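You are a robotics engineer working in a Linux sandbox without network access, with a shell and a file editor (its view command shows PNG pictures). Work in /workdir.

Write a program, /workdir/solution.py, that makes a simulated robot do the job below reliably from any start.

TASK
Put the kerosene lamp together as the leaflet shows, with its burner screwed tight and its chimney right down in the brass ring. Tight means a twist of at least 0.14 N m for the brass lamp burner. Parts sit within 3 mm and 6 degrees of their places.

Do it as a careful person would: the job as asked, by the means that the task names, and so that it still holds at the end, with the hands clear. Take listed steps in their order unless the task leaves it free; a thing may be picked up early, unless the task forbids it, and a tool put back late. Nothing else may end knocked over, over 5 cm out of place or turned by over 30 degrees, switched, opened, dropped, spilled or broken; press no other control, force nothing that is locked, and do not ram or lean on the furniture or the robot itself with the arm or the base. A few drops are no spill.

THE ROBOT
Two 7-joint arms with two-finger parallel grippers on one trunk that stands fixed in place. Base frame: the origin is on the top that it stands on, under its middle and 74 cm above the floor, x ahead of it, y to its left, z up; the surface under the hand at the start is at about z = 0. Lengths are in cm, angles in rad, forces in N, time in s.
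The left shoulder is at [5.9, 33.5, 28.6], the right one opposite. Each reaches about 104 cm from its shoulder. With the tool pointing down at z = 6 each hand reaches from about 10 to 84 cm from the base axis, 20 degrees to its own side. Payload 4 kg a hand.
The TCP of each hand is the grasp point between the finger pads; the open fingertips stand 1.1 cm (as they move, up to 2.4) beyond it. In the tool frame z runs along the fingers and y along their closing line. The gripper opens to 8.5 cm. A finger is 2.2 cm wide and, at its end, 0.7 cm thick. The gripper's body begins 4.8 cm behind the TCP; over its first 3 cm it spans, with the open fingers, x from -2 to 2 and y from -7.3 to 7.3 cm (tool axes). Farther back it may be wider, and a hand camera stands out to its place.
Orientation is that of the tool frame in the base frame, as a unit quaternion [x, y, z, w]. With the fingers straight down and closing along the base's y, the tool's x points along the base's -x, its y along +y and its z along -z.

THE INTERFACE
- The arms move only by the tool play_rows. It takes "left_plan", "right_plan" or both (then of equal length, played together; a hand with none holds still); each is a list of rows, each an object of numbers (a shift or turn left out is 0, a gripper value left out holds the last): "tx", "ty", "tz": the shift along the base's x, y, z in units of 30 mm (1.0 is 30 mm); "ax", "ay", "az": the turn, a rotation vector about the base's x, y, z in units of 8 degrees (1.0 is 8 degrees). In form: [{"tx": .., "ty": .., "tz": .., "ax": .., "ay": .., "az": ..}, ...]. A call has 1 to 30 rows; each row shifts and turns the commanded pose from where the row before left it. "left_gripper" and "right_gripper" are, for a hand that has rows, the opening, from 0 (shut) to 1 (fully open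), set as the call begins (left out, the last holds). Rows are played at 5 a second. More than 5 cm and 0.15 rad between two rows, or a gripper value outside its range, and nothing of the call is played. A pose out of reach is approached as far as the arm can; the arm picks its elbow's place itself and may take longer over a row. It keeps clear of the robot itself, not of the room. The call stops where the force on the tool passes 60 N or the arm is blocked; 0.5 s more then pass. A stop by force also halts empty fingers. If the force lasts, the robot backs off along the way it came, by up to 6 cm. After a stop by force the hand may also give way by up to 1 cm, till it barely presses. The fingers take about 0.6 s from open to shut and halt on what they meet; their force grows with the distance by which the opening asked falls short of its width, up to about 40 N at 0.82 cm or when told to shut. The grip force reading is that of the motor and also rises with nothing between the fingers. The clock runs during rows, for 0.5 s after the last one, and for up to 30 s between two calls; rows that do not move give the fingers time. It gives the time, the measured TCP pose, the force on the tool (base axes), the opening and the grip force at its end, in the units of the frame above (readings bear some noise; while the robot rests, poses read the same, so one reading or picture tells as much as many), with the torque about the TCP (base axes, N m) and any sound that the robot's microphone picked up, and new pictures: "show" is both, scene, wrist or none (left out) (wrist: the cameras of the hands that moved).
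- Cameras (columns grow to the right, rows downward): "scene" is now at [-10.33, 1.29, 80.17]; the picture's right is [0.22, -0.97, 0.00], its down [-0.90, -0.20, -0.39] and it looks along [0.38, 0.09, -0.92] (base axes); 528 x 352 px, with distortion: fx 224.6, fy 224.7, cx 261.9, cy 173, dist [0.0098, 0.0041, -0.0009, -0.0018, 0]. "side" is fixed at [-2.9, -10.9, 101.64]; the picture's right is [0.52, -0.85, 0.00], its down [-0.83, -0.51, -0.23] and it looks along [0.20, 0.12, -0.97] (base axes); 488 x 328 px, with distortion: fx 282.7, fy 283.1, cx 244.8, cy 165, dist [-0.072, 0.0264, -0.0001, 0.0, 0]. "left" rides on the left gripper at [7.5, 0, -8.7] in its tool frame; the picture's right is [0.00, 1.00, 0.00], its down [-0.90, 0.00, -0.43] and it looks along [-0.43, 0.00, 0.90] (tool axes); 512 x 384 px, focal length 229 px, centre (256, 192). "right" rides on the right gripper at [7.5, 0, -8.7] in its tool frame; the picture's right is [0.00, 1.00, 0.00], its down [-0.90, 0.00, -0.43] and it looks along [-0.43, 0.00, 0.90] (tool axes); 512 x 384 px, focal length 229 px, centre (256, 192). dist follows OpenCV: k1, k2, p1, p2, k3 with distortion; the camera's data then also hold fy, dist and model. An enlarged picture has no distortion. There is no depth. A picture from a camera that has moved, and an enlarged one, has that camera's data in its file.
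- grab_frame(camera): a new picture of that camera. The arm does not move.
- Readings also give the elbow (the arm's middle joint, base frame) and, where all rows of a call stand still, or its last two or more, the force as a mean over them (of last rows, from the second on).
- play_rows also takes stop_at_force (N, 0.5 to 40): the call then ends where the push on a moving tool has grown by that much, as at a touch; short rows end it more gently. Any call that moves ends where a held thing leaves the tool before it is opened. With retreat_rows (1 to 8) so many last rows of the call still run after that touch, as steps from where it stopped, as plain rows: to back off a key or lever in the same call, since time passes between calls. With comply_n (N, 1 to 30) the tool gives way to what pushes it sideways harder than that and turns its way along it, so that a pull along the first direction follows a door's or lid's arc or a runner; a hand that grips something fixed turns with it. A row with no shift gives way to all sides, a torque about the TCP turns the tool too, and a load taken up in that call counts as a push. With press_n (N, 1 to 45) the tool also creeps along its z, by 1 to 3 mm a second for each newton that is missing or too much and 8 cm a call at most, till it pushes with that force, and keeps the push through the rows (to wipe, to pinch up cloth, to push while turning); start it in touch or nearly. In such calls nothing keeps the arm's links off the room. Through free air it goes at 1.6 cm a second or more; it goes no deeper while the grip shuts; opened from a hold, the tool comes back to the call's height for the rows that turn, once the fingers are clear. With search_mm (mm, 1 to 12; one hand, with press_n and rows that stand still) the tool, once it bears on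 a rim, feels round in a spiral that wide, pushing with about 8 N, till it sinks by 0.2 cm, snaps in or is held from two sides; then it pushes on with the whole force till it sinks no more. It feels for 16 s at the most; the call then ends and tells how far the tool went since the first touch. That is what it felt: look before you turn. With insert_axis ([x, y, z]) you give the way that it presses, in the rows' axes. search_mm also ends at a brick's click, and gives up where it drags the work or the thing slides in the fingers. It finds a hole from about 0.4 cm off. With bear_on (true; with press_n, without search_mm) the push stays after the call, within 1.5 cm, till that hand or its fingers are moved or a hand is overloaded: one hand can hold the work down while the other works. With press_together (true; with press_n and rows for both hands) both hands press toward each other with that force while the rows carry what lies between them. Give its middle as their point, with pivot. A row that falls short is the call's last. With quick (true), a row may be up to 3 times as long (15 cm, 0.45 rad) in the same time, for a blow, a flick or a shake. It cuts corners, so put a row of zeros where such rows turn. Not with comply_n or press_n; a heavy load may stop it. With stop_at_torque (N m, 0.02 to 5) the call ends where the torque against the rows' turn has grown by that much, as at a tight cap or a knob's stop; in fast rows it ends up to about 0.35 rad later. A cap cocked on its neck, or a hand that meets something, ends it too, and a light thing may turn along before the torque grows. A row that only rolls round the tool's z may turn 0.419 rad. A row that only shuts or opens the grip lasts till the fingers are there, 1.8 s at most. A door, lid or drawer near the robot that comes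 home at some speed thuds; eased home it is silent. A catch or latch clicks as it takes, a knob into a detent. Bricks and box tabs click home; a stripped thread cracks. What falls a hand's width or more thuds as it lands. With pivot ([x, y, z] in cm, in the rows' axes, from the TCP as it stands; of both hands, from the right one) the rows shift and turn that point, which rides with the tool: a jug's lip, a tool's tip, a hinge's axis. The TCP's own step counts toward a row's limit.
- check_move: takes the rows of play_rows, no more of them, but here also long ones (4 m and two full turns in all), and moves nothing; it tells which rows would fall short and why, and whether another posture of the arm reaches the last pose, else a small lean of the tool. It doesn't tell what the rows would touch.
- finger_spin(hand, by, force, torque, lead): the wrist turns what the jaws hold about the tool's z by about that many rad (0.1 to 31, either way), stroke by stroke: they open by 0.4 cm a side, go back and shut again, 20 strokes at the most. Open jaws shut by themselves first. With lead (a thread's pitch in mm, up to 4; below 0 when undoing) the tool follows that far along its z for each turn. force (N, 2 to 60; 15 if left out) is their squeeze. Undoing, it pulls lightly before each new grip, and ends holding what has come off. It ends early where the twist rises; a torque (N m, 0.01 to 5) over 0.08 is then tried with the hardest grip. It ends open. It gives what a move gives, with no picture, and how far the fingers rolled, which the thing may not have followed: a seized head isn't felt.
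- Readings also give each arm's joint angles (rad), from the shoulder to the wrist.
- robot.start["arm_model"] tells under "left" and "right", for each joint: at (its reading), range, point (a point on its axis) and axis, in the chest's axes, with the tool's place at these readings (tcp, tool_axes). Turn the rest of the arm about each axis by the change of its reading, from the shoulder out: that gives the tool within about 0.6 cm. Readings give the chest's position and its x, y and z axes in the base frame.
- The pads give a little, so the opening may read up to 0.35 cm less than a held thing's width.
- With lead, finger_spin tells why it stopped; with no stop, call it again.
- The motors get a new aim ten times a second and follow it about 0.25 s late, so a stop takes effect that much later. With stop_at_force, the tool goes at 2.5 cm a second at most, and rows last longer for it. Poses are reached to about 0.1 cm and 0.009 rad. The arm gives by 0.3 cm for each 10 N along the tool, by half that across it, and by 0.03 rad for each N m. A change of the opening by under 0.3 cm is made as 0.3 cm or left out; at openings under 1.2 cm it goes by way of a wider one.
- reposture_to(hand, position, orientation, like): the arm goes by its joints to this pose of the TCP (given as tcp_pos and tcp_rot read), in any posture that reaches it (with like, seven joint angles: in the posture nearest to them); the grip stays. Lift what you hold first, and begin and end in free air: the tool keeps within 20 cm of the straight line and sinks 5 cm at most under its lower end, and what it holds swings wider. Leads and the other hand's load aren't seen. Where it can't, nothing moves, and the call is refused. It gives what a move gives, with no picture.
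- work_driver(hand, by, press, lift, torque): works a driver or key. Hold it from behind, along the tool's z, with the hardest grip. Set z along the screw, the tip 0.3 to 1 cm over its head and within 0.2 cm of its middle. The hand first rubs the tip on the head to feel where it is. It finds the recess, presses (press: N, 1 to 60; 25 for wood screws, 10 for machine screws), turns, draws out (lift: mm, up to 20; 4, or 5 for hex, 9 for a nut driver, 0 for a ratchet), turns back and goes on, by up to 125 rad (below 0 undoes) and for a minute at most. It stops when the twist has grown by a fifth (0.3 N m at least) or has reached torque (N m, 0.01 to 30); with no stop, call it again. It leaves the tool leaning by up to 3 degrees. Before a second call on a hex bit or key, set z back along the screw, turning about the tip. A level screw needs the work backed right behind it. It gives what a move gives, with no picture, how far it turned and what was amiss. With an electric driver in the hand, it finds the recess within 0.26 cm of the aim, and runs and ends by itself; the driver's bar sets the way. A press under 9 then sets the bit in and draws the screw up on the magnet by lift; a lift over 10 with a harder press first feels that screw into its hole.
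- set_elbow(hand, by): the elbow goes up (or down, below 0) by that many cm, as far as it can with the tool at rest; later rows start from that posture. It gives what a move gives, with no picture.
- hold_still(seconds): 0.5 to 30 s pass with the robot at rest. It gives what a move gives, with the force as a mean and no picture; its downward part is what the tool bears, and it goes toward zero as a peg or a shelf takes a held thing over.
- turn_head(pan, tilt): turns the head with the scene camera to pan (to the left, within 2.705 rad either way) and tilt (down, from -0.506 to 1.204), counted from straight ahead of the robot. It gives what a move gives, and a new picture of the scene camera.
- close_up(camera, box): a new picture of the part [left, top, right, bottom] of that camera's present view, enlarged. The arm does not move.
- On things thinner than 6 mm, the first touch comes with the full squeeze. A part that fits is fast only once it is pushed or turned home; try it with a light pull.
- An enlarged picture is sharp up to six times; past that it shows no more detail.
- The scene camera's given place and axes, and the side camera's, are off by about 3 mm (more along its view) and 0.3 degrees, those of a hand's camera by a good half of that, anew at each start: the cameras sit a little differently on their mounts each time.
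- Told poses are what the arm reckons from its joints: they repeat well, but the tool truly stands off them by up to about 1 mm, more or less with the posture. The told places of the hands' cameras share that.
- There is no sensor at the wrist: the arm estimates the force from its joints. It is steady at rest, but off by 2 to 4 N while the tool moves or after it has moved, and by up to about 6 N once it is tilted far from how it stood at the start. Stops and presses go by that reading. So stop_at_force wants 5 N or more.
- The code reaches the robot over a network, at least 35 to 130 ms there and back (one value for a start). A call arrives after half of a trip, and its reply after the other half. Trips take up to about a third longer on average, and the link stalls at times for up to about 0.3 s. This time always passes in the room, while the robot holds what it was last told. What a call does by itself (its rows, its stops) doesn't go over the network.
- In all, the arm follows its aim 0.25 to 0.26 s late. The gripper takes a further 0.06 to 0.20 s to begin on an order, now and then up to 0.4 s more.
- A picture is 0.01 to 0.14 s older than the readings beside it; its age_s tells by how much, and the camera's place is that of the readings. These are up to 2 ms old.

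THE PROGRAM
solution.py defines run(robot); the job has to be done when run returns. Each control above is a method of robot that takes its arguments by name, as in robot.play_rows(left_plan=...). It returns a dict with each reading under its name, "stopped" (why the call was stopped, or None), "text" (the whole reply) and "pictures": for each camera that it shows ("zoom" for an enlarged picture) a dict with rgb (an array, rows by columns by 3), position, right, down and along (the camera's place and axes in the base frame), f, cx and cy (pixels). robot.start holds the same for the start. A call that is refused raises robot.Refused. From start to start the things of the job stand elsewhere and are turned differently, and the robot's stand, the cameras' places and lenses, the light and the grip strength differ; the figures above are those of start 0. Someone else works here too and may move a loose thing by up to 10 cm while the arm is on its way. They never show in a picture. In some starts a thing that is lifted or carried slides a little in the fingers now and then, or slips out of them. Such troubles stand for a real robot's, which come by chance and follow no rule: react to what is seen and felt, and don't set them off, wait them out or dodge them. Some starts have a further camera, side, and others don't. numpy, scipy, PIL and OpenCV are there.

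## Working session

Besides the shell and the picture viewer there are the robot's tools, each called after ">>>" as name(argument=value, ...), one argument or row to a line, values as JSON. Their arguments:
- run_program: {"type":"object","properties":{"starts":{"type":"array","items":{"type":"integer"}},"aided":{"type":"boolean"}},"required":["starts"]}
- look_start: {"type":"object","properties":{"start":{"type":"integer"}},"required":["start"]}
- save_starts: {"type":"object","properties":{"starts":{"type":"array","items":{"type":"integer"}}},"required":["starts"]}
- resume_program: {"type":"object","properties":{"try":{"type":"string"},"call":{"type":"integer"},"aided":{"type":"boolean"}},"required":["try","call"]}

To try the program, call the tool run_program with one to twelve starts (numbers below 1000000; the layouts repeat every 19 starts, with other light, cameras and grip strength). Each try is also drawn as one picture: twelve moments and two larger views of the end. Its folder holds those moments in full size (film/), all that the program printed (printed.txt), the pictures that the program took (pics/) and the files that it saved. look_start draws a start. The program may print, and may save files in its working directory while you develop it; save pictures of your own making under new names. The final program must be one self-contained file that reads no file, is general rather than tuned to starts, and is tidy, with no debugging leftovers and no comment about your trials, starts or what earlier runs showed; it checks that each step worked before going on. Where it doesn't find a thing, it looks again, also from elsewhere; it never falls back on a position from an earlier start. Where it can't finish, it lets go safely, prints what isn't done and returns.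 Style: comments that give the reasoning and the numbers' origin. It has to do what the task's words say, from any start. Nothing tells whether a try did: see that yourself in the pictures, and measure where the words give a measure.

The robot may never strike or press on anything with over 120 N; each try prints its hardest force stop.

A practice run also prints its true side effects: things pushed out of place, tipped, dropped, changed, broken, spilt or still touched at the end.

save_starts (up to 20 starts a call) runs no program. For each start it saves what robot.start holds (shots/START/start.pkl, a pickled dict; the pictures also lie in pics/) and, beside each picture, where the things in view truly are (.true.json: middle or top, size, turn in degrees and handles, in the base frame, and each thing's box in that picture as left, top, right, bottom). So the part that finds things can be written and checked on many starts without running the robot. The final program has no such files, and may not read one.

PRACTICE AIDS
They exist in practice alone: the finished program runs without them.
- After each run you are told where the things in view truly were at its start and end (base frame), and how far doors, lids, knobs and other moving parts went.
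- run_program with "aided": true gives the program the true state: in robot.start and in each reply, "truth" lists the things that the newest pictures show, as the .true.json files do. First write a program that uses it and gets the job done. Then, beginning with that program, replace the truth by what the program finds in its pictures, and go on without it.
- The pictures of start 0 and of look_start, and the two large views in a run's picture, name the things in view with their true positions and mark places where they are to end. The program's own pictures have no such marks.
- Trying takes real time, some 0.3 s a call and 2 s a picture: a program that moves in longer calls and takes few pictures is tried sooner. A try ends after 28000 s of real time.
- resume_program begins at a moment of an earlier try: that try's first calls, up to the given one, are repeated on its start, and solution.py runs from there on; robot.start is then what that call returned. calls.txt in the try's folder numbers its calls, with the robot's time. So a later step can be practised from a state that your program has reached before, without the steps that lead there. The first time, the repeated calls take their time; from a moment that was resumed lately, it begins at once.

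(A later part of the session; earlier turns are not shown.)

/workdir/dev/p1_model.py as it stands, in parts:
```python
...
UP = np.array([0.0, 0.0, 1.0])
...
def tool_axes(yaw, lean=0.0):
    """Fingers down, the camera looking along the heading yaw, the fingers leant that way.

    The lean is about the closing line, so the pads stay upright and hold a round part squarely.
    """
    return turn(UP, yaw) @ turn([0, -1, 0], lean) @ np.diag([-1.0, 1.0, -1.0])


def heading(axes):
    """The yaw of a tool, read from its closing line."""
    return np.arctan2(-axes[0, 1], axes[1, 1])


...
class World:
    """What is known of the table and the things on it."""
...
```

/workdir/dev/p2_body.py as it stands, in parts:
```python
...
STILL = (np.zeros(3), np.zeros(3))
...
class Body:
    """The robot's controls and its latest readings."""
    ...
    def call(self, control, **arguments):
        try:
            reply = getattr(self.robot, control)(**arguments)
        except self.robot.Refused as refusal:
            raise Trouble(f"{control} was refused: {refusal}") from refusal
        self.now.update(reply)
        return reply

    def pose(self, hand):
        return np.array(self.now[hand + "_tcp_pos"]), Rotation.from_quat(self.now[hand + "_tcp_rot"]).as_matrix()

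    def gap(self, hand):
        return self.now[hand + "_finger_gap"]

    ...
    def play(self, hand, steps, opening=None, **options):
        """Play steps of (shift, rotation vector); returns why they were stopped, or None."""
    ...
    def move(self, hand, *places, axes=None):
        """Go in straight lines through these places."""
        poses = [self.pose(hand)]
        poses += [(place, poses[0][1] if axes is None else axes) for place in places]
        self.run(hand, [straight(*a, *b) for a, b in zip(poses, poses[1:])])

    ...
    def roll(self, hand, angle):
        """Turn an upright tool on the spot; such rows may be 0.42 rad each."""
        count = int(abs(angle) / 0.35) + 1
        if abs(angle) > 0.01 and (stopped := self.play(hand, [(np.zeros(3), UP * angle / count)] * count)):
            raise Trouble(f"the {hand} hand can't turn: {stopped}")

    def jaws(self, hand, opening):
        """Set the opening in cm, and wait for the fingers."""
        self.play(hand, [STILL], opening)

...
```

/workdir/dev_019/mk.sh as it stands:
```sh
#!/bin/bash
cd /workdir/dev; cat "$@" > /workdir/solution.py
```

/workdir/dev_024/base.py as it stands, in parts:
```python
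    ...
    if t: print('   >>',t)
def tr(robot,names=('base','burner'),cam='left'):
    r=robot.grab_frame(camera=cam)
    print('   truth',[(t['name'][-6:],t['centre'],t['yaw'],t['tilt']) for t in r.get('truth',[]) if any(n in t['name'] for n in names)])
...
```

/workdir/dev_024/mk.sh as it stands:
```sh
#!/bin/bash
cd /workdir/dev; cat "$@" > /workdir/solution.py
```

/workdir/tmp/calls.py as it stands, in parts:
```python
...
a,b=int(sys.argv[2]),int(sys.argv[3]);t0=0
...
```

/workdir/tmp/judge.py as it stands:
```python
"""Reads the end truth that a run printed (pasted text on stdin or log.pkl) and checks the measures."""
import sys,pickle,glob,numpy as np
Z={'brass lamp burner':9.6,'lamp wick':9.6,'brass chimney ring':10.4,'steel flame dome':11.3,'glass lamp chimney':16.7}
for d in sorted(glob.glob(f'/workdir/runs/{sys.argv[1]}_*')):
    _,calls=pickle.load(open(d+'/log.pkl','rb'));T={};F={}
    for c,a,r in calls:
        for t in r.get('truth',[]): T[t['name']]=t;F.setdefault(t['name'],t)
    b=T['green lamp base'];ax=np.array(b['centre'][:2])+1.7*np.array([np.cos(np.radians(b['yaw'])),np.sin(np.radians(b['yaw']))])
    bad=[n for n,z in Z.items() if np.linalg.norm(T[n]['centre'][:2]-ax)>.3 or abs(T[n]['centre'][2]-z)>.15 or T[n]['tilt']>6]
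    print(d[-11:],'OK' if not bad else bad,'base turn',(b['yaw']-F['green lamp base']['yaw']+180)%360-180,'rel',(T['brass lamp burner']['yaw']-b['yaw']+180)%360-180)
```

```bash
cd /workdir; python3 tmp/judge.py 026; grep -E "screw|stroke|sight_burner|TROUBLE|stopped" runs/026_start19/trace.txt | sed -e 's/array//g' -e "s/('base', //; s/('burner', //" | cut -c1-190 | sed -n '8,75p'
```

```text
026_start19 OK base turn -14.0 rel -122.0
026_start22 OK base turn -2.0 rel -96.0
026_start25 OK base turn -10.0 rel -113.0
026_start26 OK base turn 0.0 rel 92.0
026_start28 OK base turn -10.0 rel 49.0
026_start30 OK base turn -17.0 rel 102.0
026_start31 OK base turn -10.0 rel -162.0
026_start32 OK base turn -11.0 rel -130.0
026_start33 OK base turn -1.0 rel 85.0
026_start35 OK base turn -2.0 rel 129.0
026_start36 OK base turn -13.0 rel 128.0
026_start37 ['brass lamp burner', 'lamp wick', 'brass chimney ring', 'steel flame dome', 'glass lamp chimney'] base turn 0.0 rel 16.0
 97 137.1 p46     TROUBLE in confirm the base isn't where it was
108 145.6 p54   screw 
114 156.8 p57    sight_burner -> (([24.53, 12.76,  8.1 ]), ([ 0.13, -0.04, -0.05]), [[23.2, 14.0, 4.1], 0, -44.0), [24.4, 12.8, 10.2], 0, -165.0)])
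116 160.3 p58    sight_burner -> (([24.26, 12.76,  8.12]), ([-0.14, -0.04, -0.03]), [[23.2, 14.0, 4.1], 0, -44.0), [24.4, 12.8, 10.2], 0, -165.0)])
117 160.3 p59    sight_burner -> (([24.4 , 12.76,  8.13]), ([ 0.  , -0.04, -0.02]), [[23.2, 14.0, 4.1], 0, -44.0), [24.4, 12.8, 10.2], 0, -165.0)])
121 170.8 p59    stroke -> asked 3.10 turned 3.09 twist 0.02 press 15.0 z 10.49
123 174.2 p60    sight_burner -> (([24.33, 12.72,  7.99]), ([-0.07, -0.08, -0.06]), [[23.1, 14.0, 4.1], 0, -43.0), [24.4, 12.8, 10.1], 0, 24.0)])
127 184.5 p60    stroke -> asked 3.10 turned 3.10 twist 0.02 press 15.0 z 10.51
129 188.0 p61    sight_burner -> (([24.39, 12.7 ,  7.88]), ([-0.01, -0.1 , -0.07]), [[23.1, 13.9, 4.1], 0, -43.0), [24.4, 12.8, 10.0], 0, -157.0)])
133 198.3 p61    stroke -> asked 3.10 turned 3.09 twist 0.03 press 15.0 z 10.74
135 201.6 p62    sight_burner -> (([24.28, 12.69,  7.78]), ([-0.12, -0.11, -0.07]), [[23.1, 13.9, 4.1], 0, -43.0), [24.4, 12.8, 9.9], 0, 23.0)])
139 211.4 p62    stroke -> asked 3.10 turned 3.11 twist 0.04 press 15.0 z 10.43
141 214.8 p63    sight_burner -> (([24.31, 12.62,  7.69]), ([ 0.01, -0.08, -0.06]), [[23.1, 13.9, 4.1], 0, -43.0), [24.3, 12.7, 9.8], 0, -157.0)])
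145 224.6 p63    stroke -> asked 3.10 turned 3.09 twist 0.01 press 15.0 z 10.28
147 227.4 p64    sight_burner -> (([24.33, 12.57,  7.55]), ([ 0.03, -0.13, -0.1 ]), [[23.1, 13.8, 4.1], 0, -44.0), [24.3, 12.7, 9.7], 0, 24.0)])
151 236.6 p64    stroke -> asked 2.52 turned 2.52 twist 0.04 press 15.0 z 10.05
153 237.6 p65    sight_burner -> (([24.35, 12.55,  7.49]), ([ 0.05, -0.05, -0.06]), [[23.1, 13.8, 4.1], 0, -44.0), [24.3, 12.6, 9.6], 0, -127.0)])
157 243.8 p65    stroke -> asked 0.30 turned 0.30 twist -0.03 press 15.0 z 10.09
159 244.7 p66    sight_burner -> (([24.41, 12.5 ,  7.54]), ([ 0.01, -0.1 , -0.01]), [[23.2, 13.8, 4.1], 0, -44.0), [24.4, 12.6, 9.6], 0, -143.0)])
163 251.1 p66    stroke -> asked 0.30 turned 0.29 twist 0.20 press 15.0 z 10.55
165 251.9 p67    sight_burner -> (([24.4 , 12.46,  7.48]), ([-0.  , -0.14, -0.07]), [[23.1, 13.7, 4.1], 0, -43.0), [24.4, 12.6, 9.6], 0, -155.0)])
169 257.7 p67    stroke -> asked 0.30 turned 0.29 twist 0.22 press 15.0 z 9.99
171 258.7 p68    sight_burner -> (([24.38, 12.41,  7.51]), ([-0.02, -0.09, -0.04]), [[23.1, 13.7, 4.1], 0, -43.0), [24.4, 12.5, 9.6], 0, -157.0)])
175 264.8 p68    stroke -> asked 0.30 turned 0.29 twist 0.12 press 15.0 z 9.79
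177 265.7 p69    sight_burner -> (([24.43, 12.28,  7.52]), ([ 0.03, -0.12, -0.03]), [[23.2, 13.6, 4.1], 0, -43.0), [24.4, 12.4, 9.6], 0, -158.0)])
181 272.2 p69    stroke -> asked 0.30 turned 0.30 twist 0.09 press 15.0 z 9.60
183 273.1 p70    sight_burner -> (([24.41, 12.27,  7.48]), ([ 0.01, -0.13, -0.07]), [[23.2, 13.6, 4.1], 0, -44.0), [24.4, 12.4, 9.6], 0, -158.0)])
187 279.2 p70    stroke -> asked 0.30 turned 0.30 twist 0.11 press 15.0 z 9.77
189 280.1 p71    sight_burner -> (([24.42, 12.19,  7.53]), ([ 0.02, -0.11, -0.02]), [[23.2, 13.5, 4.1], 0, -44.0), [24.4, 12.3, 9.6], 0, -158.0)])
193 286.6 p71    stroke -> asked 0.30 turned 0.29 twist 0.02 press 15.0 z 9.92
195 287.5 p72    sight_burner -> (([24.41, 12.16,  7.5 ]), ([ 0.01, -0.14, -0.05]), [[23.2, 13.5, 4.1], 0, -44.0), [24.4, 12.3, 9.6], 0, -158.0)])
199 294.1 p72    stroke -> asked 0.30 turned 0.30 twist 0.03 press 15.0 z 9.88
201 295.1 p73    sight_burner -> (([24.38, 12.11,  7.5 ]), ([-0.02, -0.09, -0.05]), [[23.2, 13.4, 4.1], 0, -44.0), [24.4, 12.2, 9.6], 0, -158.0)])
205 301.7 p73    stroke -> asked 0.30 turned 0.30 twist 0.08 press 15.0 z 9.63
207 302.7 p74    sight_burner -> (([24.4 , 12.07,  7.5 ]), ([-0.  , -0.13, -0.05]), [[23.2, 13.4, 4.1], 0, -44.0), [24.4, 12.2, 9.6], 0, -158.0)])
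211 308.6 p74    stroke -> asked 0.30 turned 0.30 twist 0.10 press 15.0 z 9.80
213 309.5 p75    sight_burner -> (([24.37, 11.99,  7.55]), ([-0.03, -0.11, -0.  ]), [[23.1, 13.3, 4.1], 0, -44.0), [24.4, 12.1, 9.6], 0, -158.0)])
217 315.9 p75    stroke -> asked 0.30 turned 0.30 twist 0.03 press 15.0 z 9.87
219 316.9 p76    sight_burner -> (([24.37, 11.94,  7.51]), ([-0.03, -0.16, -0.04]), [[23.1, 13.2, 4.1], 0, -44.0), [24.4, 12.1, 9.6], 0, -158.0)])
223 323.5 p76    stroke -> asked 0.30 turned 0.30 twist 0.01 press 15.0 z 9.65
225 324.4 p77    sight_burner -> (([24.34, 11.86,  7.5 ]), ([-0.06, -0.14, -0.05]), [[23.1, 13.1, 4.1], 0, -44.0), [24.4, 12.0, 9.6], 0, -158.0)])
229 330.8 p77    stroke -> asked 0.30 turned 0.30 twist 0.06 press 15.0 z 9.89
231 331.7 p78    sight_burner -> (([24.38, 11.79,  7.51]), ([-0.02, -0.11, -0.04]), [[23.1, 13.1, 4.1], 0, -44.0), [24.4, 11.9, 9.6], 0, -158.0)])
235 338.2 p78    stroke -> asked 0.30 turned 0.30 twist 0.01 press 15.0 z 9.79
237 339.1 p79    sight_burner -> (([24.37, 11.77,  7.5 ]), ([-0.03, -0.13, -0.05]), [[23.1, 13.1, 4.1], 0, -44.0), [24.4, 11.9, 9.6], 0, -158.0)])
241 345.8 p79    stroke -> asked 0.30 turned 0.30 twist -0.02 press 15.0 z 9.74
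243 346.7 p80    sight_burner -> (([24.36, 11.76,  7.5 ]), ([-0.04, -0.14, -0.05]), [[23.1, 13.0, 4.1], 0, -44.0), [24.4, 11.9, 9.6], 0, -158.0)])
247 353.0 p80    stroke -> asked 0.30 turned 0.30 twist -0.04 press 15.0 z 9.84
249 353.9 p81    sight_burner -> (([24.36, 11.72,  7.51]), ([-0.04, -0.18, -0.04]), [[23.1, 13.0, 4.1], 0, -44.0), [24.4, 11.9, 9.6], 0, -158.0)])
253 359.8 p81    stroke -> asked 0.30 turned 0.30 twist 0.05 press 15.0 z 9.89
255 360.7 p82    sight_burner -> (([24.34, 11.65,  7.49]), ([-0.06, -0.15, -0.06]), [[23.1, 13.0, 4.1], 0, -44.0), [24.4, 11.8, 9.6], 0, -158.0)])
259 367.1 p82    stroke -> asked 0.30 turned 0.29 twist -0.12 press 15.0 z 9.95
261 368.0 p83    sight_burner -> (([24.33, 11.56,  7.51]), ([ 0.03, -0.14, -0.04]), [[23.1, 12.9, 4.1], 0, -44.0), [24.3, 11.7, 9.6], 0, -158.0)])
265 374.7 p83    stroke -> asked 0.30 turned 0.30 twist 0.01 press 15.0 z 9.85
267 375.7 p84    sight_burner -> (([24.33, 11.47,  7.49]), ([ 0.03, -0.13, -0.06]), [[23.1, 12.8, 4.1], 0, -44.0), [24.3, 11.6, 9.6], 0, -159.0)])
271 382.1 p84    stroke -> asked 0.30 turned 0.30 twist -0.04 press 15.0 z 9.59
273 383.0 p85    sight_burner -> (([24.3 , 11.47,  7.5 ]), ([ 0.  , -0.13, -0.05]), [[23.1, 12.8, 4.1], 0, -44.0), [24.3, 11.6, 9.6], 0, -159.0)])
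277 389.4 p85    stroke -> asked 0.30 turned 0.30 twist 0.00 press 15.0 z 9.89
279 390.4 p86    sight_burner -> (([24.3 , 11.4 ,  7.49]), ([ 0.  , -0.1 , -0.06]), [[23.1, 12.7, 4.1], 0, -44.0), [24.3, 11.5, 9.6], 0, -159.0)])
283 397.1 p86    stroke -> asked 0.30 turned 0.31 twist -0.01 press 15.0 z 9.71
285 398.0 p87    sight_burner -> (([24.32, 11.3 ,  7.52]), ([ 0.02, -0.1 , -0.03]), [[23.1, 12.6, 4.1], 0, -44.0), [24.3, 11.4, 9.6], 0, -159.0)])
289 404.1 p87    stroke -> asked 0.30 turned 0.30 twist -0.10 press 15.0 z 9.81
291 405.1 p88    sight_burner -> (([24.32, 11.22,  7.51]), ([ 0.02, -0.08, -0.04]), [[23.1, 12.5, 4.1], 0, -45.0), [24.3, 11.3, 9.6], 0, -159.0)])
295 411.5 p88    stroke -> asked 0.30 turned 0.30 twist -0.07 press 15.0 z 9.68
297 412.4 p89    sight_burner -> (([24.31, 11.18,  7.49]), ([ 0.01, -0.12, -0.06]), [[23.1, 12.5, 4.1], 0, -45.0), [24.3, 11.3, 9.6], 0, -159.0)])
301 419.2 p89    stroke -> asked 0.30 turned 0.29 twist -0.06 press 15.0 z 9.80
303 420.1 p90    sight_burner -> (([24.33, 11.08,  7.48]), ([ 0.03, -0.12, -0.07]), [[23.1, 12.4, 4.1], 0, -45.0), [24.3, 11.2, 9.6], 0, -159.0)])
307 426.7 p90    stroke -> asked 0.30 turned 0.30 twist -0.06 press 15.0 z 9.79
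```

```bash
cd /workdir; cut -c1-200 runs/026_start37/trace.txt | sed -n '/UPSET (.sloppy., .burner/,$p' | head -50
```

```text
 37  52.7 p17    UPSET ('sloppy', 'burner')
 37  52.7 p17      by [-0.25 -0.44  0.  ] 0.4106540358315023
 40  55.8 p17    release ('tcp', array([24.91, 11.7 , 11.42]), 'foot', array([25.  , 11.84,  8.19]), 'F', [1.5, -1.4, 1.2])
 43  58.3 p18     on_lamp -> base 0.20 foot [25.14 12.09 -0.53] tilt 0.3 ERR [-0.1  -0.01 -0.53] ttilt 0
 43  58.3 p18    seated -> (np.False_, '0.26', array([-0.03,  0.08, -0.2 ]), [('burner', [25.2, 12.2, 10.0], 41, -83.0)])
 43  58.3 p18    TROUBLE in set_on_lamp the burner doesn't sit on its seat
 43  58.3 p18   withdraw 
 44  60.6 p18    park ('right',)
 45  65.8 p18    park ('right', np.float64(-0.0))
 47  66.8 p19    examine -> scene burner 0.62 foot [30.91 15.08  0.8 ] tilt 44.5 ERR [ 4.57  2.01 -7.73] ttilt 41 guess 0.26
 47  66.8 p19    picking -> ('burner', 'left', 'yaw 0.65 lean 0.00', False, '')
 49  74.3 p20     examine -> left burner 0.09 foot [29.13 15.4   0.75] tilt 44.7 ERR [ 2.79  2.32 -7.79] ttilt 41 guess 0.62
 49  74.3 p20     TROUBLE in confirm the burner isn't where it was
 49  74.3 p20   withdraw 
 50  75.8 p20    park ('left',)
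 51  82.2 p20    park ('left', np.float64(0.0))
 53  83.2 p21    examine -> left burner 0.17 foot [29.59 15.25  0.81] tilt 44.4 ERR [ 3.23  2.2  -7.72] ttilt 41 guess 0.62
 57  83.2 p25    tiles -> ('left', 4)
 58  83.2 p26    examine -> left wick 0.24 foot [12.39 14.59  0.61] tilt 1.0 ERR [-0.37 -1.02  0.01] ttilt 0 guess 0.52
 59  83.2 p27    examine -> left wick 0.11 foot [16.58 25.69  0.6 ] tilt 0.6 ERR [ 3.88 10.13  0.  ] ttilt 0 guess 0.34
 60  83.2 p28    examine -> left wick 0.14 foot [15.77 24.98  0.61] tilt 1.0 ERR [3.02 9.42 0.01] ttilt 0 guess 0.34
 61  83.2 p29    examine -> scene burner 0.64 foot [30.87 15.07  0.84] tilt 44.2 ERR [ 4.54  2.   -7.69] ttilt 41 guess 0.62
 62  83.2 p30    examine -> scene wick 0.54 foot [13.14 16.25  0.66] tilt 1.7 ERR [0.35 0.6  0.06] ttilt 0 guess 0.52
 68  83.2 p36    tiles -> ('scene', 6)
 69  83.2 p37    examine -> scene wick 0.55 foot [13.17 16.24  0.67] tilt 1.8 ERR [0.36 0.59 0.07] ttilt 0 guess 0.59
 70  83.2 p38    examine -> scene wick 0.18 foot [25.48 19.47  0.6 ] tilt 1.1 ERR [12.84  3.83 -0.  ] ttilt 0 guess 0.33
 71  83.2 p39    examine -> scene wick 0.13 foot [ 9.15 12.95  0.6 ] tilt 1.1 ERR [-3.62 -2.68 -0.  ] ttilt 0 guess 0.33
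 71  83.2 p39    picking -> ('burner', 'right', 'yaw -2.49 lean 0.09', False, '')
 73  93.3 p40     examine -> right burner 0.14 foot [29.59 15.78  0.79] tilt 43.7 ERR [ 3.27  2.72 -7.73] ttilt 41 guess 0.64
 73  93.3 p40     TROUBLE in confirm the burner isn't where it was
 73  93.3 p40   withdraw 
 74  94.9 p40    park ('right',)
 75 100.3 p40    park ('right', np.float64(-0.0))
 77 101.3 p41    examine -> right burner 0.15 foot [27.97 12.63  0.  ] tilt 0.6 ERR [ 2.79  0.44 -7.95] ttilt 41 guess 0.64
 81 101.3 p45    tiles -> ('right', 4)
 82 101.3 p46    examine -> right burner 0.54 foot [21.62 22.34  0.88] tilt 48.5 ERR [-4.81  9.21 -7.76] ttilt 41 guess 0.56
 83 101.3 p47    examine -> right burner 0.51 foot [21.62 22.33  0.89] tilt 48.3 ERR [-4.8   9.2  -7.74] ttilt 41 guess 0.32
 84 101.3 p48    examine -> right burner 0.52 foot [21.12 21.96  0.76] tilt 41.6 ERR [-5.02  8.77 -7.71] ttilt 41 guess 0.32
 85 101.3 p49    examine -> right wick 0.61 foot [12.47 15.69  0.64] tilt 0.3 ERR [-0.21  0.09  0.04] ttilt 0 guess 0.55
 85 101.3 p49    picking -> ('burner', 'right', 'yaw 0.65 lean -0.45', False, '')
 89 117.5 p50     examine -> right burner 0.05 foot [23.44 22.25  0.9 ] tilt 48.4 ERR [-2.98  9.12 -7.74] ttilt 41 guess 0.54
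 89 117.5 p50     TROUBLE in confirm the burner isn't where it was
 89 117.5 p50   withdraw 
 90 119.4 p50    park ('right',)
 93 131.2 p50    park ('right', np.float64(-0.0))
 95 132.2 p51    examine -> scene burner 0.64 foot [30.73 14.8   0.66] tilt 39.4 ERR [ 4.45  1.88 -7.75] ttilt 41 guess 0.54
 96 132.2 p52    examine -> scene wick 0.58 foot [13.18 16.33  0.67] tilt 2.4 ERR [0.36 0.62 0.07] ttilt 0 guess 0.61
 96 132.2 p52    picking -> ('burner', 'left', 'yaw -2.55 lean 0.00', False, '')
 98 137.3 p53     examine -> left burner 0.09 foot [28.94 14.95  0.62] tilt 39.5 ERR [ 2.65  2.03 -7.8 ] ttilt 41 guess 0.64
 98 137.3 p53     TROUBLE in confirm the burner isn't where it was
```

```bash
cd /workdir; sed -n '150,158p' runs/026_start19/calls.txt | cut -c1-200; python3 tmp/calls.py runs/026_start19 150 176 | cut -c1-220
cat > dev/e8.py <<'E'

# experiment: press by a fixed shift
np.set_printoptions(precision=2,suppress=True,linewidth=200)
def run(robot):
    w=World({});b=Body(robot,w);h=HAND;T={}
    def tr(r):
        for t in b.now.get('truth',[]): T[t['name']]=t
        return [(T[n]['centre'],T[n]['yaw']) for n in ('green lamp base','brass lamp burner') if n in T]
    home=np.array(HOME);yaw=heading(b.pose(h)[1])
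    for sink,angle in PLAN:
        b.move(h,home,axes=tool_axes(yaw));f0=np.array(b.now[h+'_force'])
        b.jaws(h,0);f1=np.array(b.now[h+'_force']);g=b.gap(h),b.now[h+'_grasp_force']
        n=int(np.ceil(angle/.06))
        b.play(h,[(-UP*sink/2,np.zeros(3))]*2+[(np.zeros(3),-UP*angle/n)]*n)
        f2=np.array(b.now[h+'_force']);t2=b.now[h+'_torque'][2];z2=b.pose(h)[0][2]
        b.jaws(h,6.0);f3=np.array(b.now[h+'_force']);t3=b.now[h+'_torque'][2]
        b.call('grab_frame',camera=h)
        print('sink %.2f ang %.2f'%(sink,angle),g,'shut',f1-f0,'held',f2-f3,'twist %.2f'%(t2-t3),'slid %.2f'%(home[2]-z2),'open z %.2f'%(b.pose(h)[0][2]-home[2]),tr(0))
E
cat > dev/cfg.py <<'E'
HAND='right';HOME=[24.35,12.6,10.7];PLAN=[(.5,.3)]*4+[(.5,.18)]*3+[(.7,.18)]*3+[(.35,.18)]*3
E
dev/mk.sh p1_model.py p2_body.py cfg.py e8.py
```

```text
150 235.0 s play_rows
151 236.6 s play_rows
152 237.6 s play_rows
153 237.7 s close_up
154 238.9 s play_rows
155 240.1 s play_rows
156 242.1 s play_rows
157 243.8 s play_rows
158 244.7 s play_rows
150 play_r sim 4.8 wall 32.7 {'ht_plan': 15, 'press_n': 15.0} r [24.29, 12.66, 10.06] F [-1.3, -1.0, 13.8] T [-0.39, -0.06, 0.21] 3.65 20.8  
151 play_r sim 1.6 wall 7.4 {'ht_plan': 1, 'gripper': 0.71} r [24.29, 12.65, 10.05] F [0.4, 0.4, -0.5] T [-0.17, 0.12, 0.17] 6.0 0.0  
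152 play_r sim 1.0 wall 2.5 {'ht_plan': 1} r [24.37, 12.51, 9.41] F [-0.8, 1.6, 0.1] T [-0.32, -0.16, 0.38] 6.0 0.2  
153 close_ sim 0.0 wall 1.0 {'camera': 'right'}
154 play_r sim 1.3 wall 2.5 {'ht_plan': 2} r [24.4, 12.54, 10.68] F [0.6, -0.8, 2.1] T [0.02, 0.02, 0.26] 6.0 0.0  
155 play_r sim 1.2 wall 4.4 {'ht_plan': 1, 'gripper': 0.0} r [24.35, 12.56, 10.68] F [0.6, 3.8, 2.0] T [-0.2, 0.01, 0.27] 3.8 23.0  
156 play_r sim 2.0 wall 9.7 {'ht_plan': 7, 'press_n': 15.0} r [24.34, 12.6, 10.1] F [-0.5, 1.0, 10.9] T [-0.1, 0.03, 0.26] 3.8 22.8  
157 play_r sim 1.7 wall 5.6 {'ht_plan': 1, 'gripper': 0.71} r [24.34, 12.6, 10.09] F [0.2, 1.0, 0.3] T [-0.09, 0.14, 0.29] 6.0 0.1  
158 play_r sim 0.9 wall 2.0 {'ht_plan': 1} r [24.32, 12.52, 9.56] F [1.0, -0.7, -0.6] T [0.15, 0.14, 0.41] 6.0 0.0  
159 close_ sim 0.0 wall 1.0 {'camera': 'right'}
160 play_r sim 1.2 wall 3.0 {'ht_plan': 2} r [24.49, 12.49, 10.81] F [1.3, 0.6, 1.4] T [-0.13, 0.1, 0.09] 6.0 0.1  
161 play_r sim 1.7 wall 5.6 {'ht_plan': 1, 'gripper': 0.0} r [24.43, 12.57, 10.84] F [0.2, 1.7, 1.4] T [-0.32, 0.13, 0.3] 3.67 23.0  
162 play_r sim 2.1 wall 10.3 {'ht_plan': 7, 'press_n': 15.0} r [24.41, 12.55, 10.57] F [-1.7, -4.9, 14.8] T [0.06, -0.14, 0.46] 3.67 22.5  
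163 play_r sim 1.4 wall 5.1 {'ht_plan': 1, 'gripper': 0.71} r [24.4, 12.54, 10.55] F [-1.5, -0.9, 1.0] T [0.15, -0.17, 0.26] 6.05 0.2  
164 play_r sim 0.8 wall 1.9 {'ht_plan': 1} r [24.37, 12.51, 9.86] F [0.3, -1.4, -0.1] T [0.02, 0.11, 0.37] 6.0 0.1  
165 close_ sim 0.0 wall 1.0 {'camera': 'right'}
166 play_r sim 1.3 wall 2.5 {'ht_plan': 2} r [24.47, 12.48, 10.8] F [-1.7, 1.2, 0.5] T [-0.42, -0.07, 0.06] 6.05 0.0  
167 play_r sim 1.0 wall 3.6 {'ht_plan': 1, 'gripper': 0.0} r [24.47, 12.52, 10.79] F [0.9, 1.6, 0.8] T [-0.12, 0.25, 0.13] 3.8 22.8  
168 play_r sim 2.0 wall 8.3 {'ht_plan': 7, 'press_n': 15.0} r [24.51, 12.47, 10.0] F [0.1, -1.9, 11.3] T [-0.03, 0.11, 0.48] 3.65 23.2  
169 play_r sim 1.5 wall 4.3 {'ht_plan': 1, 'gripper': 0.71} r [24.5, 12.46, 9.99] F [0.1, 0.3, 0.9] T [-0.1, 0.16, 0.26] 6.0 0.1  
170 play_r sim 1.0 wall 2.3 {'ht_plan': 1} r [24.48, 12.48, 9.42] F [0.1, 0.4, 1.9] T [-0.18, -0.04, 0.21] 6.0 0.0  
171 close_ sim 0.0 wall 1.2 {'camera': 'right'}
172 play_r sim 1.2 wall 3.0 {'ht_plan': 2} r [24.38, 12.46, 10.81] F [-0.4, 1.7, 1.4] T [-0.41, 0.02, 0.27] 6.0 0.1  
173 play_r sim 1.3 wall 3.7 {'ht_plan': 1, 'gripper': 0.0} r [24.42, 12.37, 10.81] F [0.8, -0.3, -0.4] T [-0.5, -0.12, 0.18] 3.8 22.9  
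174 play_r sim 2.0 wall 8.8 {'ht_plan': 7, 'press_n': 15.0} r [24.36, 12.42, 9.8] F [0.4, -3.2, 9.7] T [-0.21, 0.01, 0.25] 3.65 23.2  
175 play_r sim 1.6 wall 5.5 {'ht_plan': 1, 'gripper': 0.71} r [24.36, 12.42, 9.79] F [-1.3, 0.0, -0.1] T [-0.04, -0.13, 0.13] 6.0 0.1  
176 play_r sim 0.9 wall 2.5 {'ht_plan': 1} r [24.36, 12.36, 9.33] F [-1.8, 0.7, 0.3] T [-0.08, -0.18, 0.31] 6.0 0.1  
```

>>> resume_program(
  try="026_start19",
  call=153,
  aided=true,
)

```text
start 19: the program ran to its end; ended at 320 s after 65 calls; force stops 0; side effects: none; picture: runs/027_start19/film.png
truly, at the start (base frame, cm): green lamp base middle [21.5, 14.2, 4.1], turned -50.0 degrees; lamp wick middle [21.9, 30.0, 4.4], turned -98.0 degrees; brass chimney ring middle [18.8, -3.0, 1.0], turned -40.0 degrees; steel flame dome middle [0.7, 24.2, 1.6], turned -175.0 degrees; glass lamp chimney middle [16.2, -22.7, 7.0], turned 48.0 degrees; brass lamp burner middle [22.7, 36.0, 4.4], turned -98.0 degrees; leaflet middle [48.2, 8.0, 13.3], turned -86.0 degrees; wooden parts holder middle [22.3, 33.0, 1.5], turned -98.0 degrees
truly, at the end (base frame, cm): green lamp base middle [23.5, 14.2, 4.1], turned -63.0 degrees; lamp wick middle [21.9, 30.0, 4.4], turned -98.0 degrees; brass chimney ring middle [18.8, -3.0, 1.0], turned -40.0 degrees; steel flame dome middle [0.7, 24.2, 1.6], turned -175.0 degrees; glass lamp chimney middle [16.2, -22.7, 7.0], turned 48.0 degrees; brass lamp burner middle [24.3, 12.7, 9.6], turned -180.0 degrees; wooden parts holder middle [22.3, 33.0, 1.5], turned -98.0 degrees; leaflet middle [48.2, 8.0, 13.3], turned -86.0 degrees
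sink 0.50 ang 0.30 (3.8, 22.8) shut [-0.7  3.7 -0.1] held [0.1 0.7 7.8] twist 0.15 slid 0.07 open z -0.08 [([23.1, 13.8, 4.1], -44.0), ([24.3, 12.6, 9.6], -143.0)]
sink 0.50 ang 0.30 (3.73, 22.6) shut [ 0.6 -0.3  1.4] held [-0.3 -2.4  8.6] twist 0.23 slid 0.52 open z -0.52 [([23.1, 13.7, 4.1], -43.0), ([24.3, 12.6, 9.6], -157.0)]
sink 0.50 ang 0.30 (3.8, 22.8) shut [ 1.1 -2.7  0.7] held [ 0.3 -1.9  5.9] twist 0.25 slid 0.75 open z -0.93 [([23.1, 13.8, 4.1], -44.0), ([24.3, 12.6, 9.6], -158.0)]
sink 0.50 ang 0.30 (3.8, 23.0) shut [-0.1  0.3  0.7] held [-0.3 -0.8  3.7] twist 0.06 slid 0.30 open z -0.30 [([23.1, 13.8, 4.1], -44.0), ([24.3, 12.6, 9.6], -158.0)]
sink 0.50 ang 0.18 (3.8, 22.7) shut [0.  0.1 0.2] held [-0.5 -1.7  4.4] twist 0.10 slid 0.47 open z -0.47 [([23.1, 13.8, 4.1], -44.0), ([24.3, 12.6, 9.6], -158.0)]
sink 0.50 ang 0.18 (3.8, 22.9) shut [-0.6  0.1  0.4] held [0.4 0.2 2.9] twist 0.09 slid 0.49 open z -0.71 [([23.1, 13.8, 4.1], -44.0), ([24.3, 12.6, 9.6], -158.0)]
sink 0.50 ang 0.18 (3.8, 22.4) shut [ 0.3  0.8 -0.2] held [-0.1 -1.5  4.6] twist 0.08 slid 0.26 open z -0.26 [([23.1, 13.8, 4.1], -45.0), ([24.3, 12.6, 9.6], -159.0)]
sink 0.70 ang 0.18 (3.8, 23.4) shut [-1.1  0.3  0. ] held [-0.4 -1.6  5.9] twist 0.09 slid 0.69 open z -0.70 [([23.1, 13.8, 4.1], -45.0), ([24.3, 12.6, 9.6], -159.0)]
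sink 0.70 ang 0.18 (3.8, 23.3) shut [1.  2.4 0.3] held [-0.4  0.3  3.6] twist 0.03 slid 0.70 open z -0.70 [([23.1, 13.8, 4.1], -45.0), ([24.3, 12.6, 9.6], -159.0)]
sink 0.70 ang 0.18 (3.8, 22.3) shut [0.5 1.4 0.6] held [-0.3 -1.5  5.1] twist 0.09 slid 0.68 open z -0.68 [([23.1, 13.8, 4.1], -45.0), ([24.3, 12.6, 9.6], -159.0)]
sink 0.35 ang 0.18 (3.8, 22.6) shut [-0.8  1.1  0.2] held [0.1 0.3 4.1] twist 0.17 slid 0.40 open z -0.40 [([23.2, 14.0, 4.1], -51.0), ([24.3, 12.7, 9.6], -166.0)]
sink 0.35 ang 0.18 (3.73, 22.7) shut [0.3 1.8 0.5] held [-0.2  0.1  5. ] twist 0.17 slid 0.30 open z -0.31 [([23.4, 14.0, 4.1], -59.0), ([24.3, 12.6, 9.6], -176.0)]
sink 0.35 ang 0.18 (3.73, 23.2) shut [ 1.2  0.1 -0.1] held [-0.1 -0.8  5.1] twist 0.13 slid 0.34 open z -0.34 [([23.5, 14.2, 4.1], -63.0), ([24.3, 12.7, 9.6], -180.0)]
```

```bash
cd /workdir; cat > dev/e9.py <<'E'

# experiment: facets of the knurl; strokes that go on from where the last one ended
np.set_printoptions(precision=2,suppress=True,linewidth=200)
def run(robot):
    w=World({});b=Body(robot,w);h=HAND;T={}
    def tr():
        b.call('grab_frame',camera=h)
        for t in b.now.get('truth',[]): T[t['name']]=t
        return [T[n]['yaw'] for n in ('green lamp base','brass lamp burner') if n in T]
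    home=np.array(HOME);b.move(h,home,axes=tool_axes(heading(b.pose(h)[1])))
    b.roll(h,2.6)
    for i in range(SCAN):
        b.jaws(h,0);b.play(h,[STILL]);t=b.now[h+'_torque'][2];g=b.gap(h);b.jaws(h,5.0)
        print('heading %.2f gap %.2f cam torque %.2f'%(heading(b.pose(h)[1]),g,t-b.now[h+'_torque'][2]),tr());b.roll(h,-.075)
    for angle in PLAN:
        b.move(h,home,axes=tool_axes(heading(b.pose(h)[1])))
        b.jaws(h,0);g=b.gap(h);n=int(np.ceil(angle/.06))
        b.play(h,[STILL]*2+[(np.zeros(3),-UP*angle/n)]*n,press_n=15.)
        f2=np.array(b.now[h+'_force']);t2=b.now[h+'_torque'][2];z2=b.pose(h)[0][2];g2=b.gap(h)
        b.jaws(h,6.0);f3=np.array(b.now[h+'_force']);t3=b.now[h+'_torque'][2]
        print('ang %.2f'%angle,'gap',g,g2,'held',f2-f3,'twist %.2f'%(t2-t3),'slid %.2f'%(home[2]-z2),tr())
E
cat > dev/cfg.py <<'E'
HAND='right';HOME=[24.38,12.42,10.7];SCAN=11;PLAN=[.3]*5
E
dev/mk.sh p1_model.py p2_body.py cfg.py e9.py
```

```text
(no output)
```

>>> resume_program(
  try="026_start19",
  call=177,
  aided=true,
)

```text
start 19: the program ran to its end; ended at 352 s after 82 calls; force stops 0; side effects: none; picture: runs/028_start19/film.png
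truly, at the start (base frame, cm): green lamp base middle [21.5, 14.2, 4.1], turned -50.0 degrees; lamp wick middle [21.9, 30.0, 4.4], turned -98.0 degrees; brass chimney ring middle [18.8, -3.0, 1.0], turned -40.0 degrees; steel flame dome middle [0.7, 24.2, 1.6], turned -175.0 degrees; glass lamp chimney middle [16.2, -22.7, 7.0], turned 48.0 degrees; brass lamp burner middle [22.7, 36.0, 4.4], turned -98.0 degrees; leaflet middle [48.2, 8.0, 13.3], turned -86.0 degrees; wooden parts holder middle [22.3, 33.0, 1.5], turned -98.0 degrees
truly, at the end (base frame, cm): green lamp base middle [23.6, 13.9, 4.1], turned -64.0 degrees; lamp wick middle [21.9, 30.0, 4.4], turned -98.0 degrees; brass chimney ring middle [18.8, -3.0, 1.0], turned -40.0 degrees; steel flame dome middle [0.7, 24.2, 1.6], turned -175.0 degrees; glass lamp chimney middle [16.2, -22.7, 7.0], turned 48.0 degrees; brass lamp burner middle [24.3, 12.3, 9.6], turned 174.0 degrees; wooden parts holder middle [22.3, 33.0, 1.5], turned -98.0 degrees; leaflet middle [48.2, 8.0, 13.3], turned -86.0 degrees
heading -0.63 gap 3.80 cam torque 0.00 [-43.0, -158.0]
heading -0.71 gap 3.80 cam torque -0.01 [-43.0, -158.0]
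heading -0.79 gap 3.75 cam torque -0.16 [-43.0, -158.0]
heading -0.86 gap 3.73 cam torque -0.04 [-43.0, -158.0]
heading -0.93 gap 3.67 cam torque 0.03 [-43.0, -158.0]
heading -1.01 gap 3.73 cam torque 0.03 [-43.0, -158.0]
heading -1.08 gap 3.75 cam torque 0.00 [-43.0, -158.0]
heading -1.15 gap 3.80 cam torque 0.01 [-43.0, -158.0]
heading -1.23 gap 3.80 cam torque 0.00 [-43.0, -158.0]
heading -1.31 gap 3.75 cam torque 0.01 [-43.0, -158.0]
heading -1.38 gap 3.73 cam torque -0.05 [-43.0, -158.0]
ang 0.30 gap 3.67 3.73 held [ 0.6 -0.2  7.9] twist 0.18 slid 0.84 [-49.0, -171.0]
ang 0.30 gap 3.73 3.73 held [0.1 0.  8.8] twist 0.04 slid 1.26 [-49.0, -171.0]
ang 0.30 gap 3.75 3.67 held [0.4 0.8 9.6] twist 0.15 slid 1.28 [-56.0, -177.0]
ang 0.30 gap 3.67 3.75 held [ 0.7 -0.7  9.5] twist 0.25 slid 1.28 [-64.0, 175.0]
ang 0.30 gap 3.75 3.67 held [ 0.  -1.3 11.2] twist 0.06 slid 1.28 [-64.0, 174.0]
```

```bash
cd /workdir && ls && ls dev tmp && cat dev/mk.sh && wc -l dev/*.py
```

```text
dev
dev_015
dev_016
dev_019
dev_024
pics
runs
shots
solution.py
start0
tmp
dev:
base.py
cfg.py
collect.py
drops.py
e1.py
e2.py
e3.py
e4.py
e5.py
e6.py
e7.py
e8.py
e9.py
fake_eyes.py
hooks.py
mk.sh
old
p1_model.py
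p2_body.py
p3a_fit.py
p3b_eyes.py
p3b_search.py
p4_job.py
profiles.py
s0.py
t.py
upsets.py

tmp:
a.png
b.png
calib.py
calls.py
cm.py
cm2.py
cmp.py
data.py
e1.py
e2.py
fall.py
far.py
hue.py
judge.py
keep.py
mk2.py
mont.py
o0
o1
off_6.5.txt
off_7.3.txt
off_8.txt
offlie.py
offplan.py
ov.py
pm.py
pm2.py
q.py
redo.py
rel.py
replay.py
rp0.pkl
rp1.pkl
rp2.pkl
rp3.pkl
seat.pkl
seat.py
seat2.py
show.py
sil.py
sil2.py
sil2_0.pkl
sil2_1.pkl
sil3.py
spots.py
t_room.py
t_search.py
th.py
top.py
v1.py
vis.py
w1.py
#!/bin/bash
cd /workdir/dev; cat "$@" > /workdir/solution.py
    95 dev/base.py
     1 dev/cfg.py
    43 dev/collect.py
    50 dev/drops.py
    24 dev/e1.py
    24 dev/e2.py
    23 dev/e3.py
    19 dev/e4.py
    19 dev/e5.py
    18 dev/e6.py
    21 dev/e7.py
    18 dev/e8.py
    21 dev/e9.py
    74 dev/fake_eyes.py
    73 dev/hooks.py
   374 dev/p1_model.py
   217 dev/p2_body.py
   292 dev/p3a_fit.py
   291 dev/p3b_eyes.py
    57 dev/p3b_search.py
   478 dev/p4_job.py
     6 dev/profiles.py
     2 dev/s0.py
    12 dev/t.py
    52 dev/upsets.py
  2304 total
```

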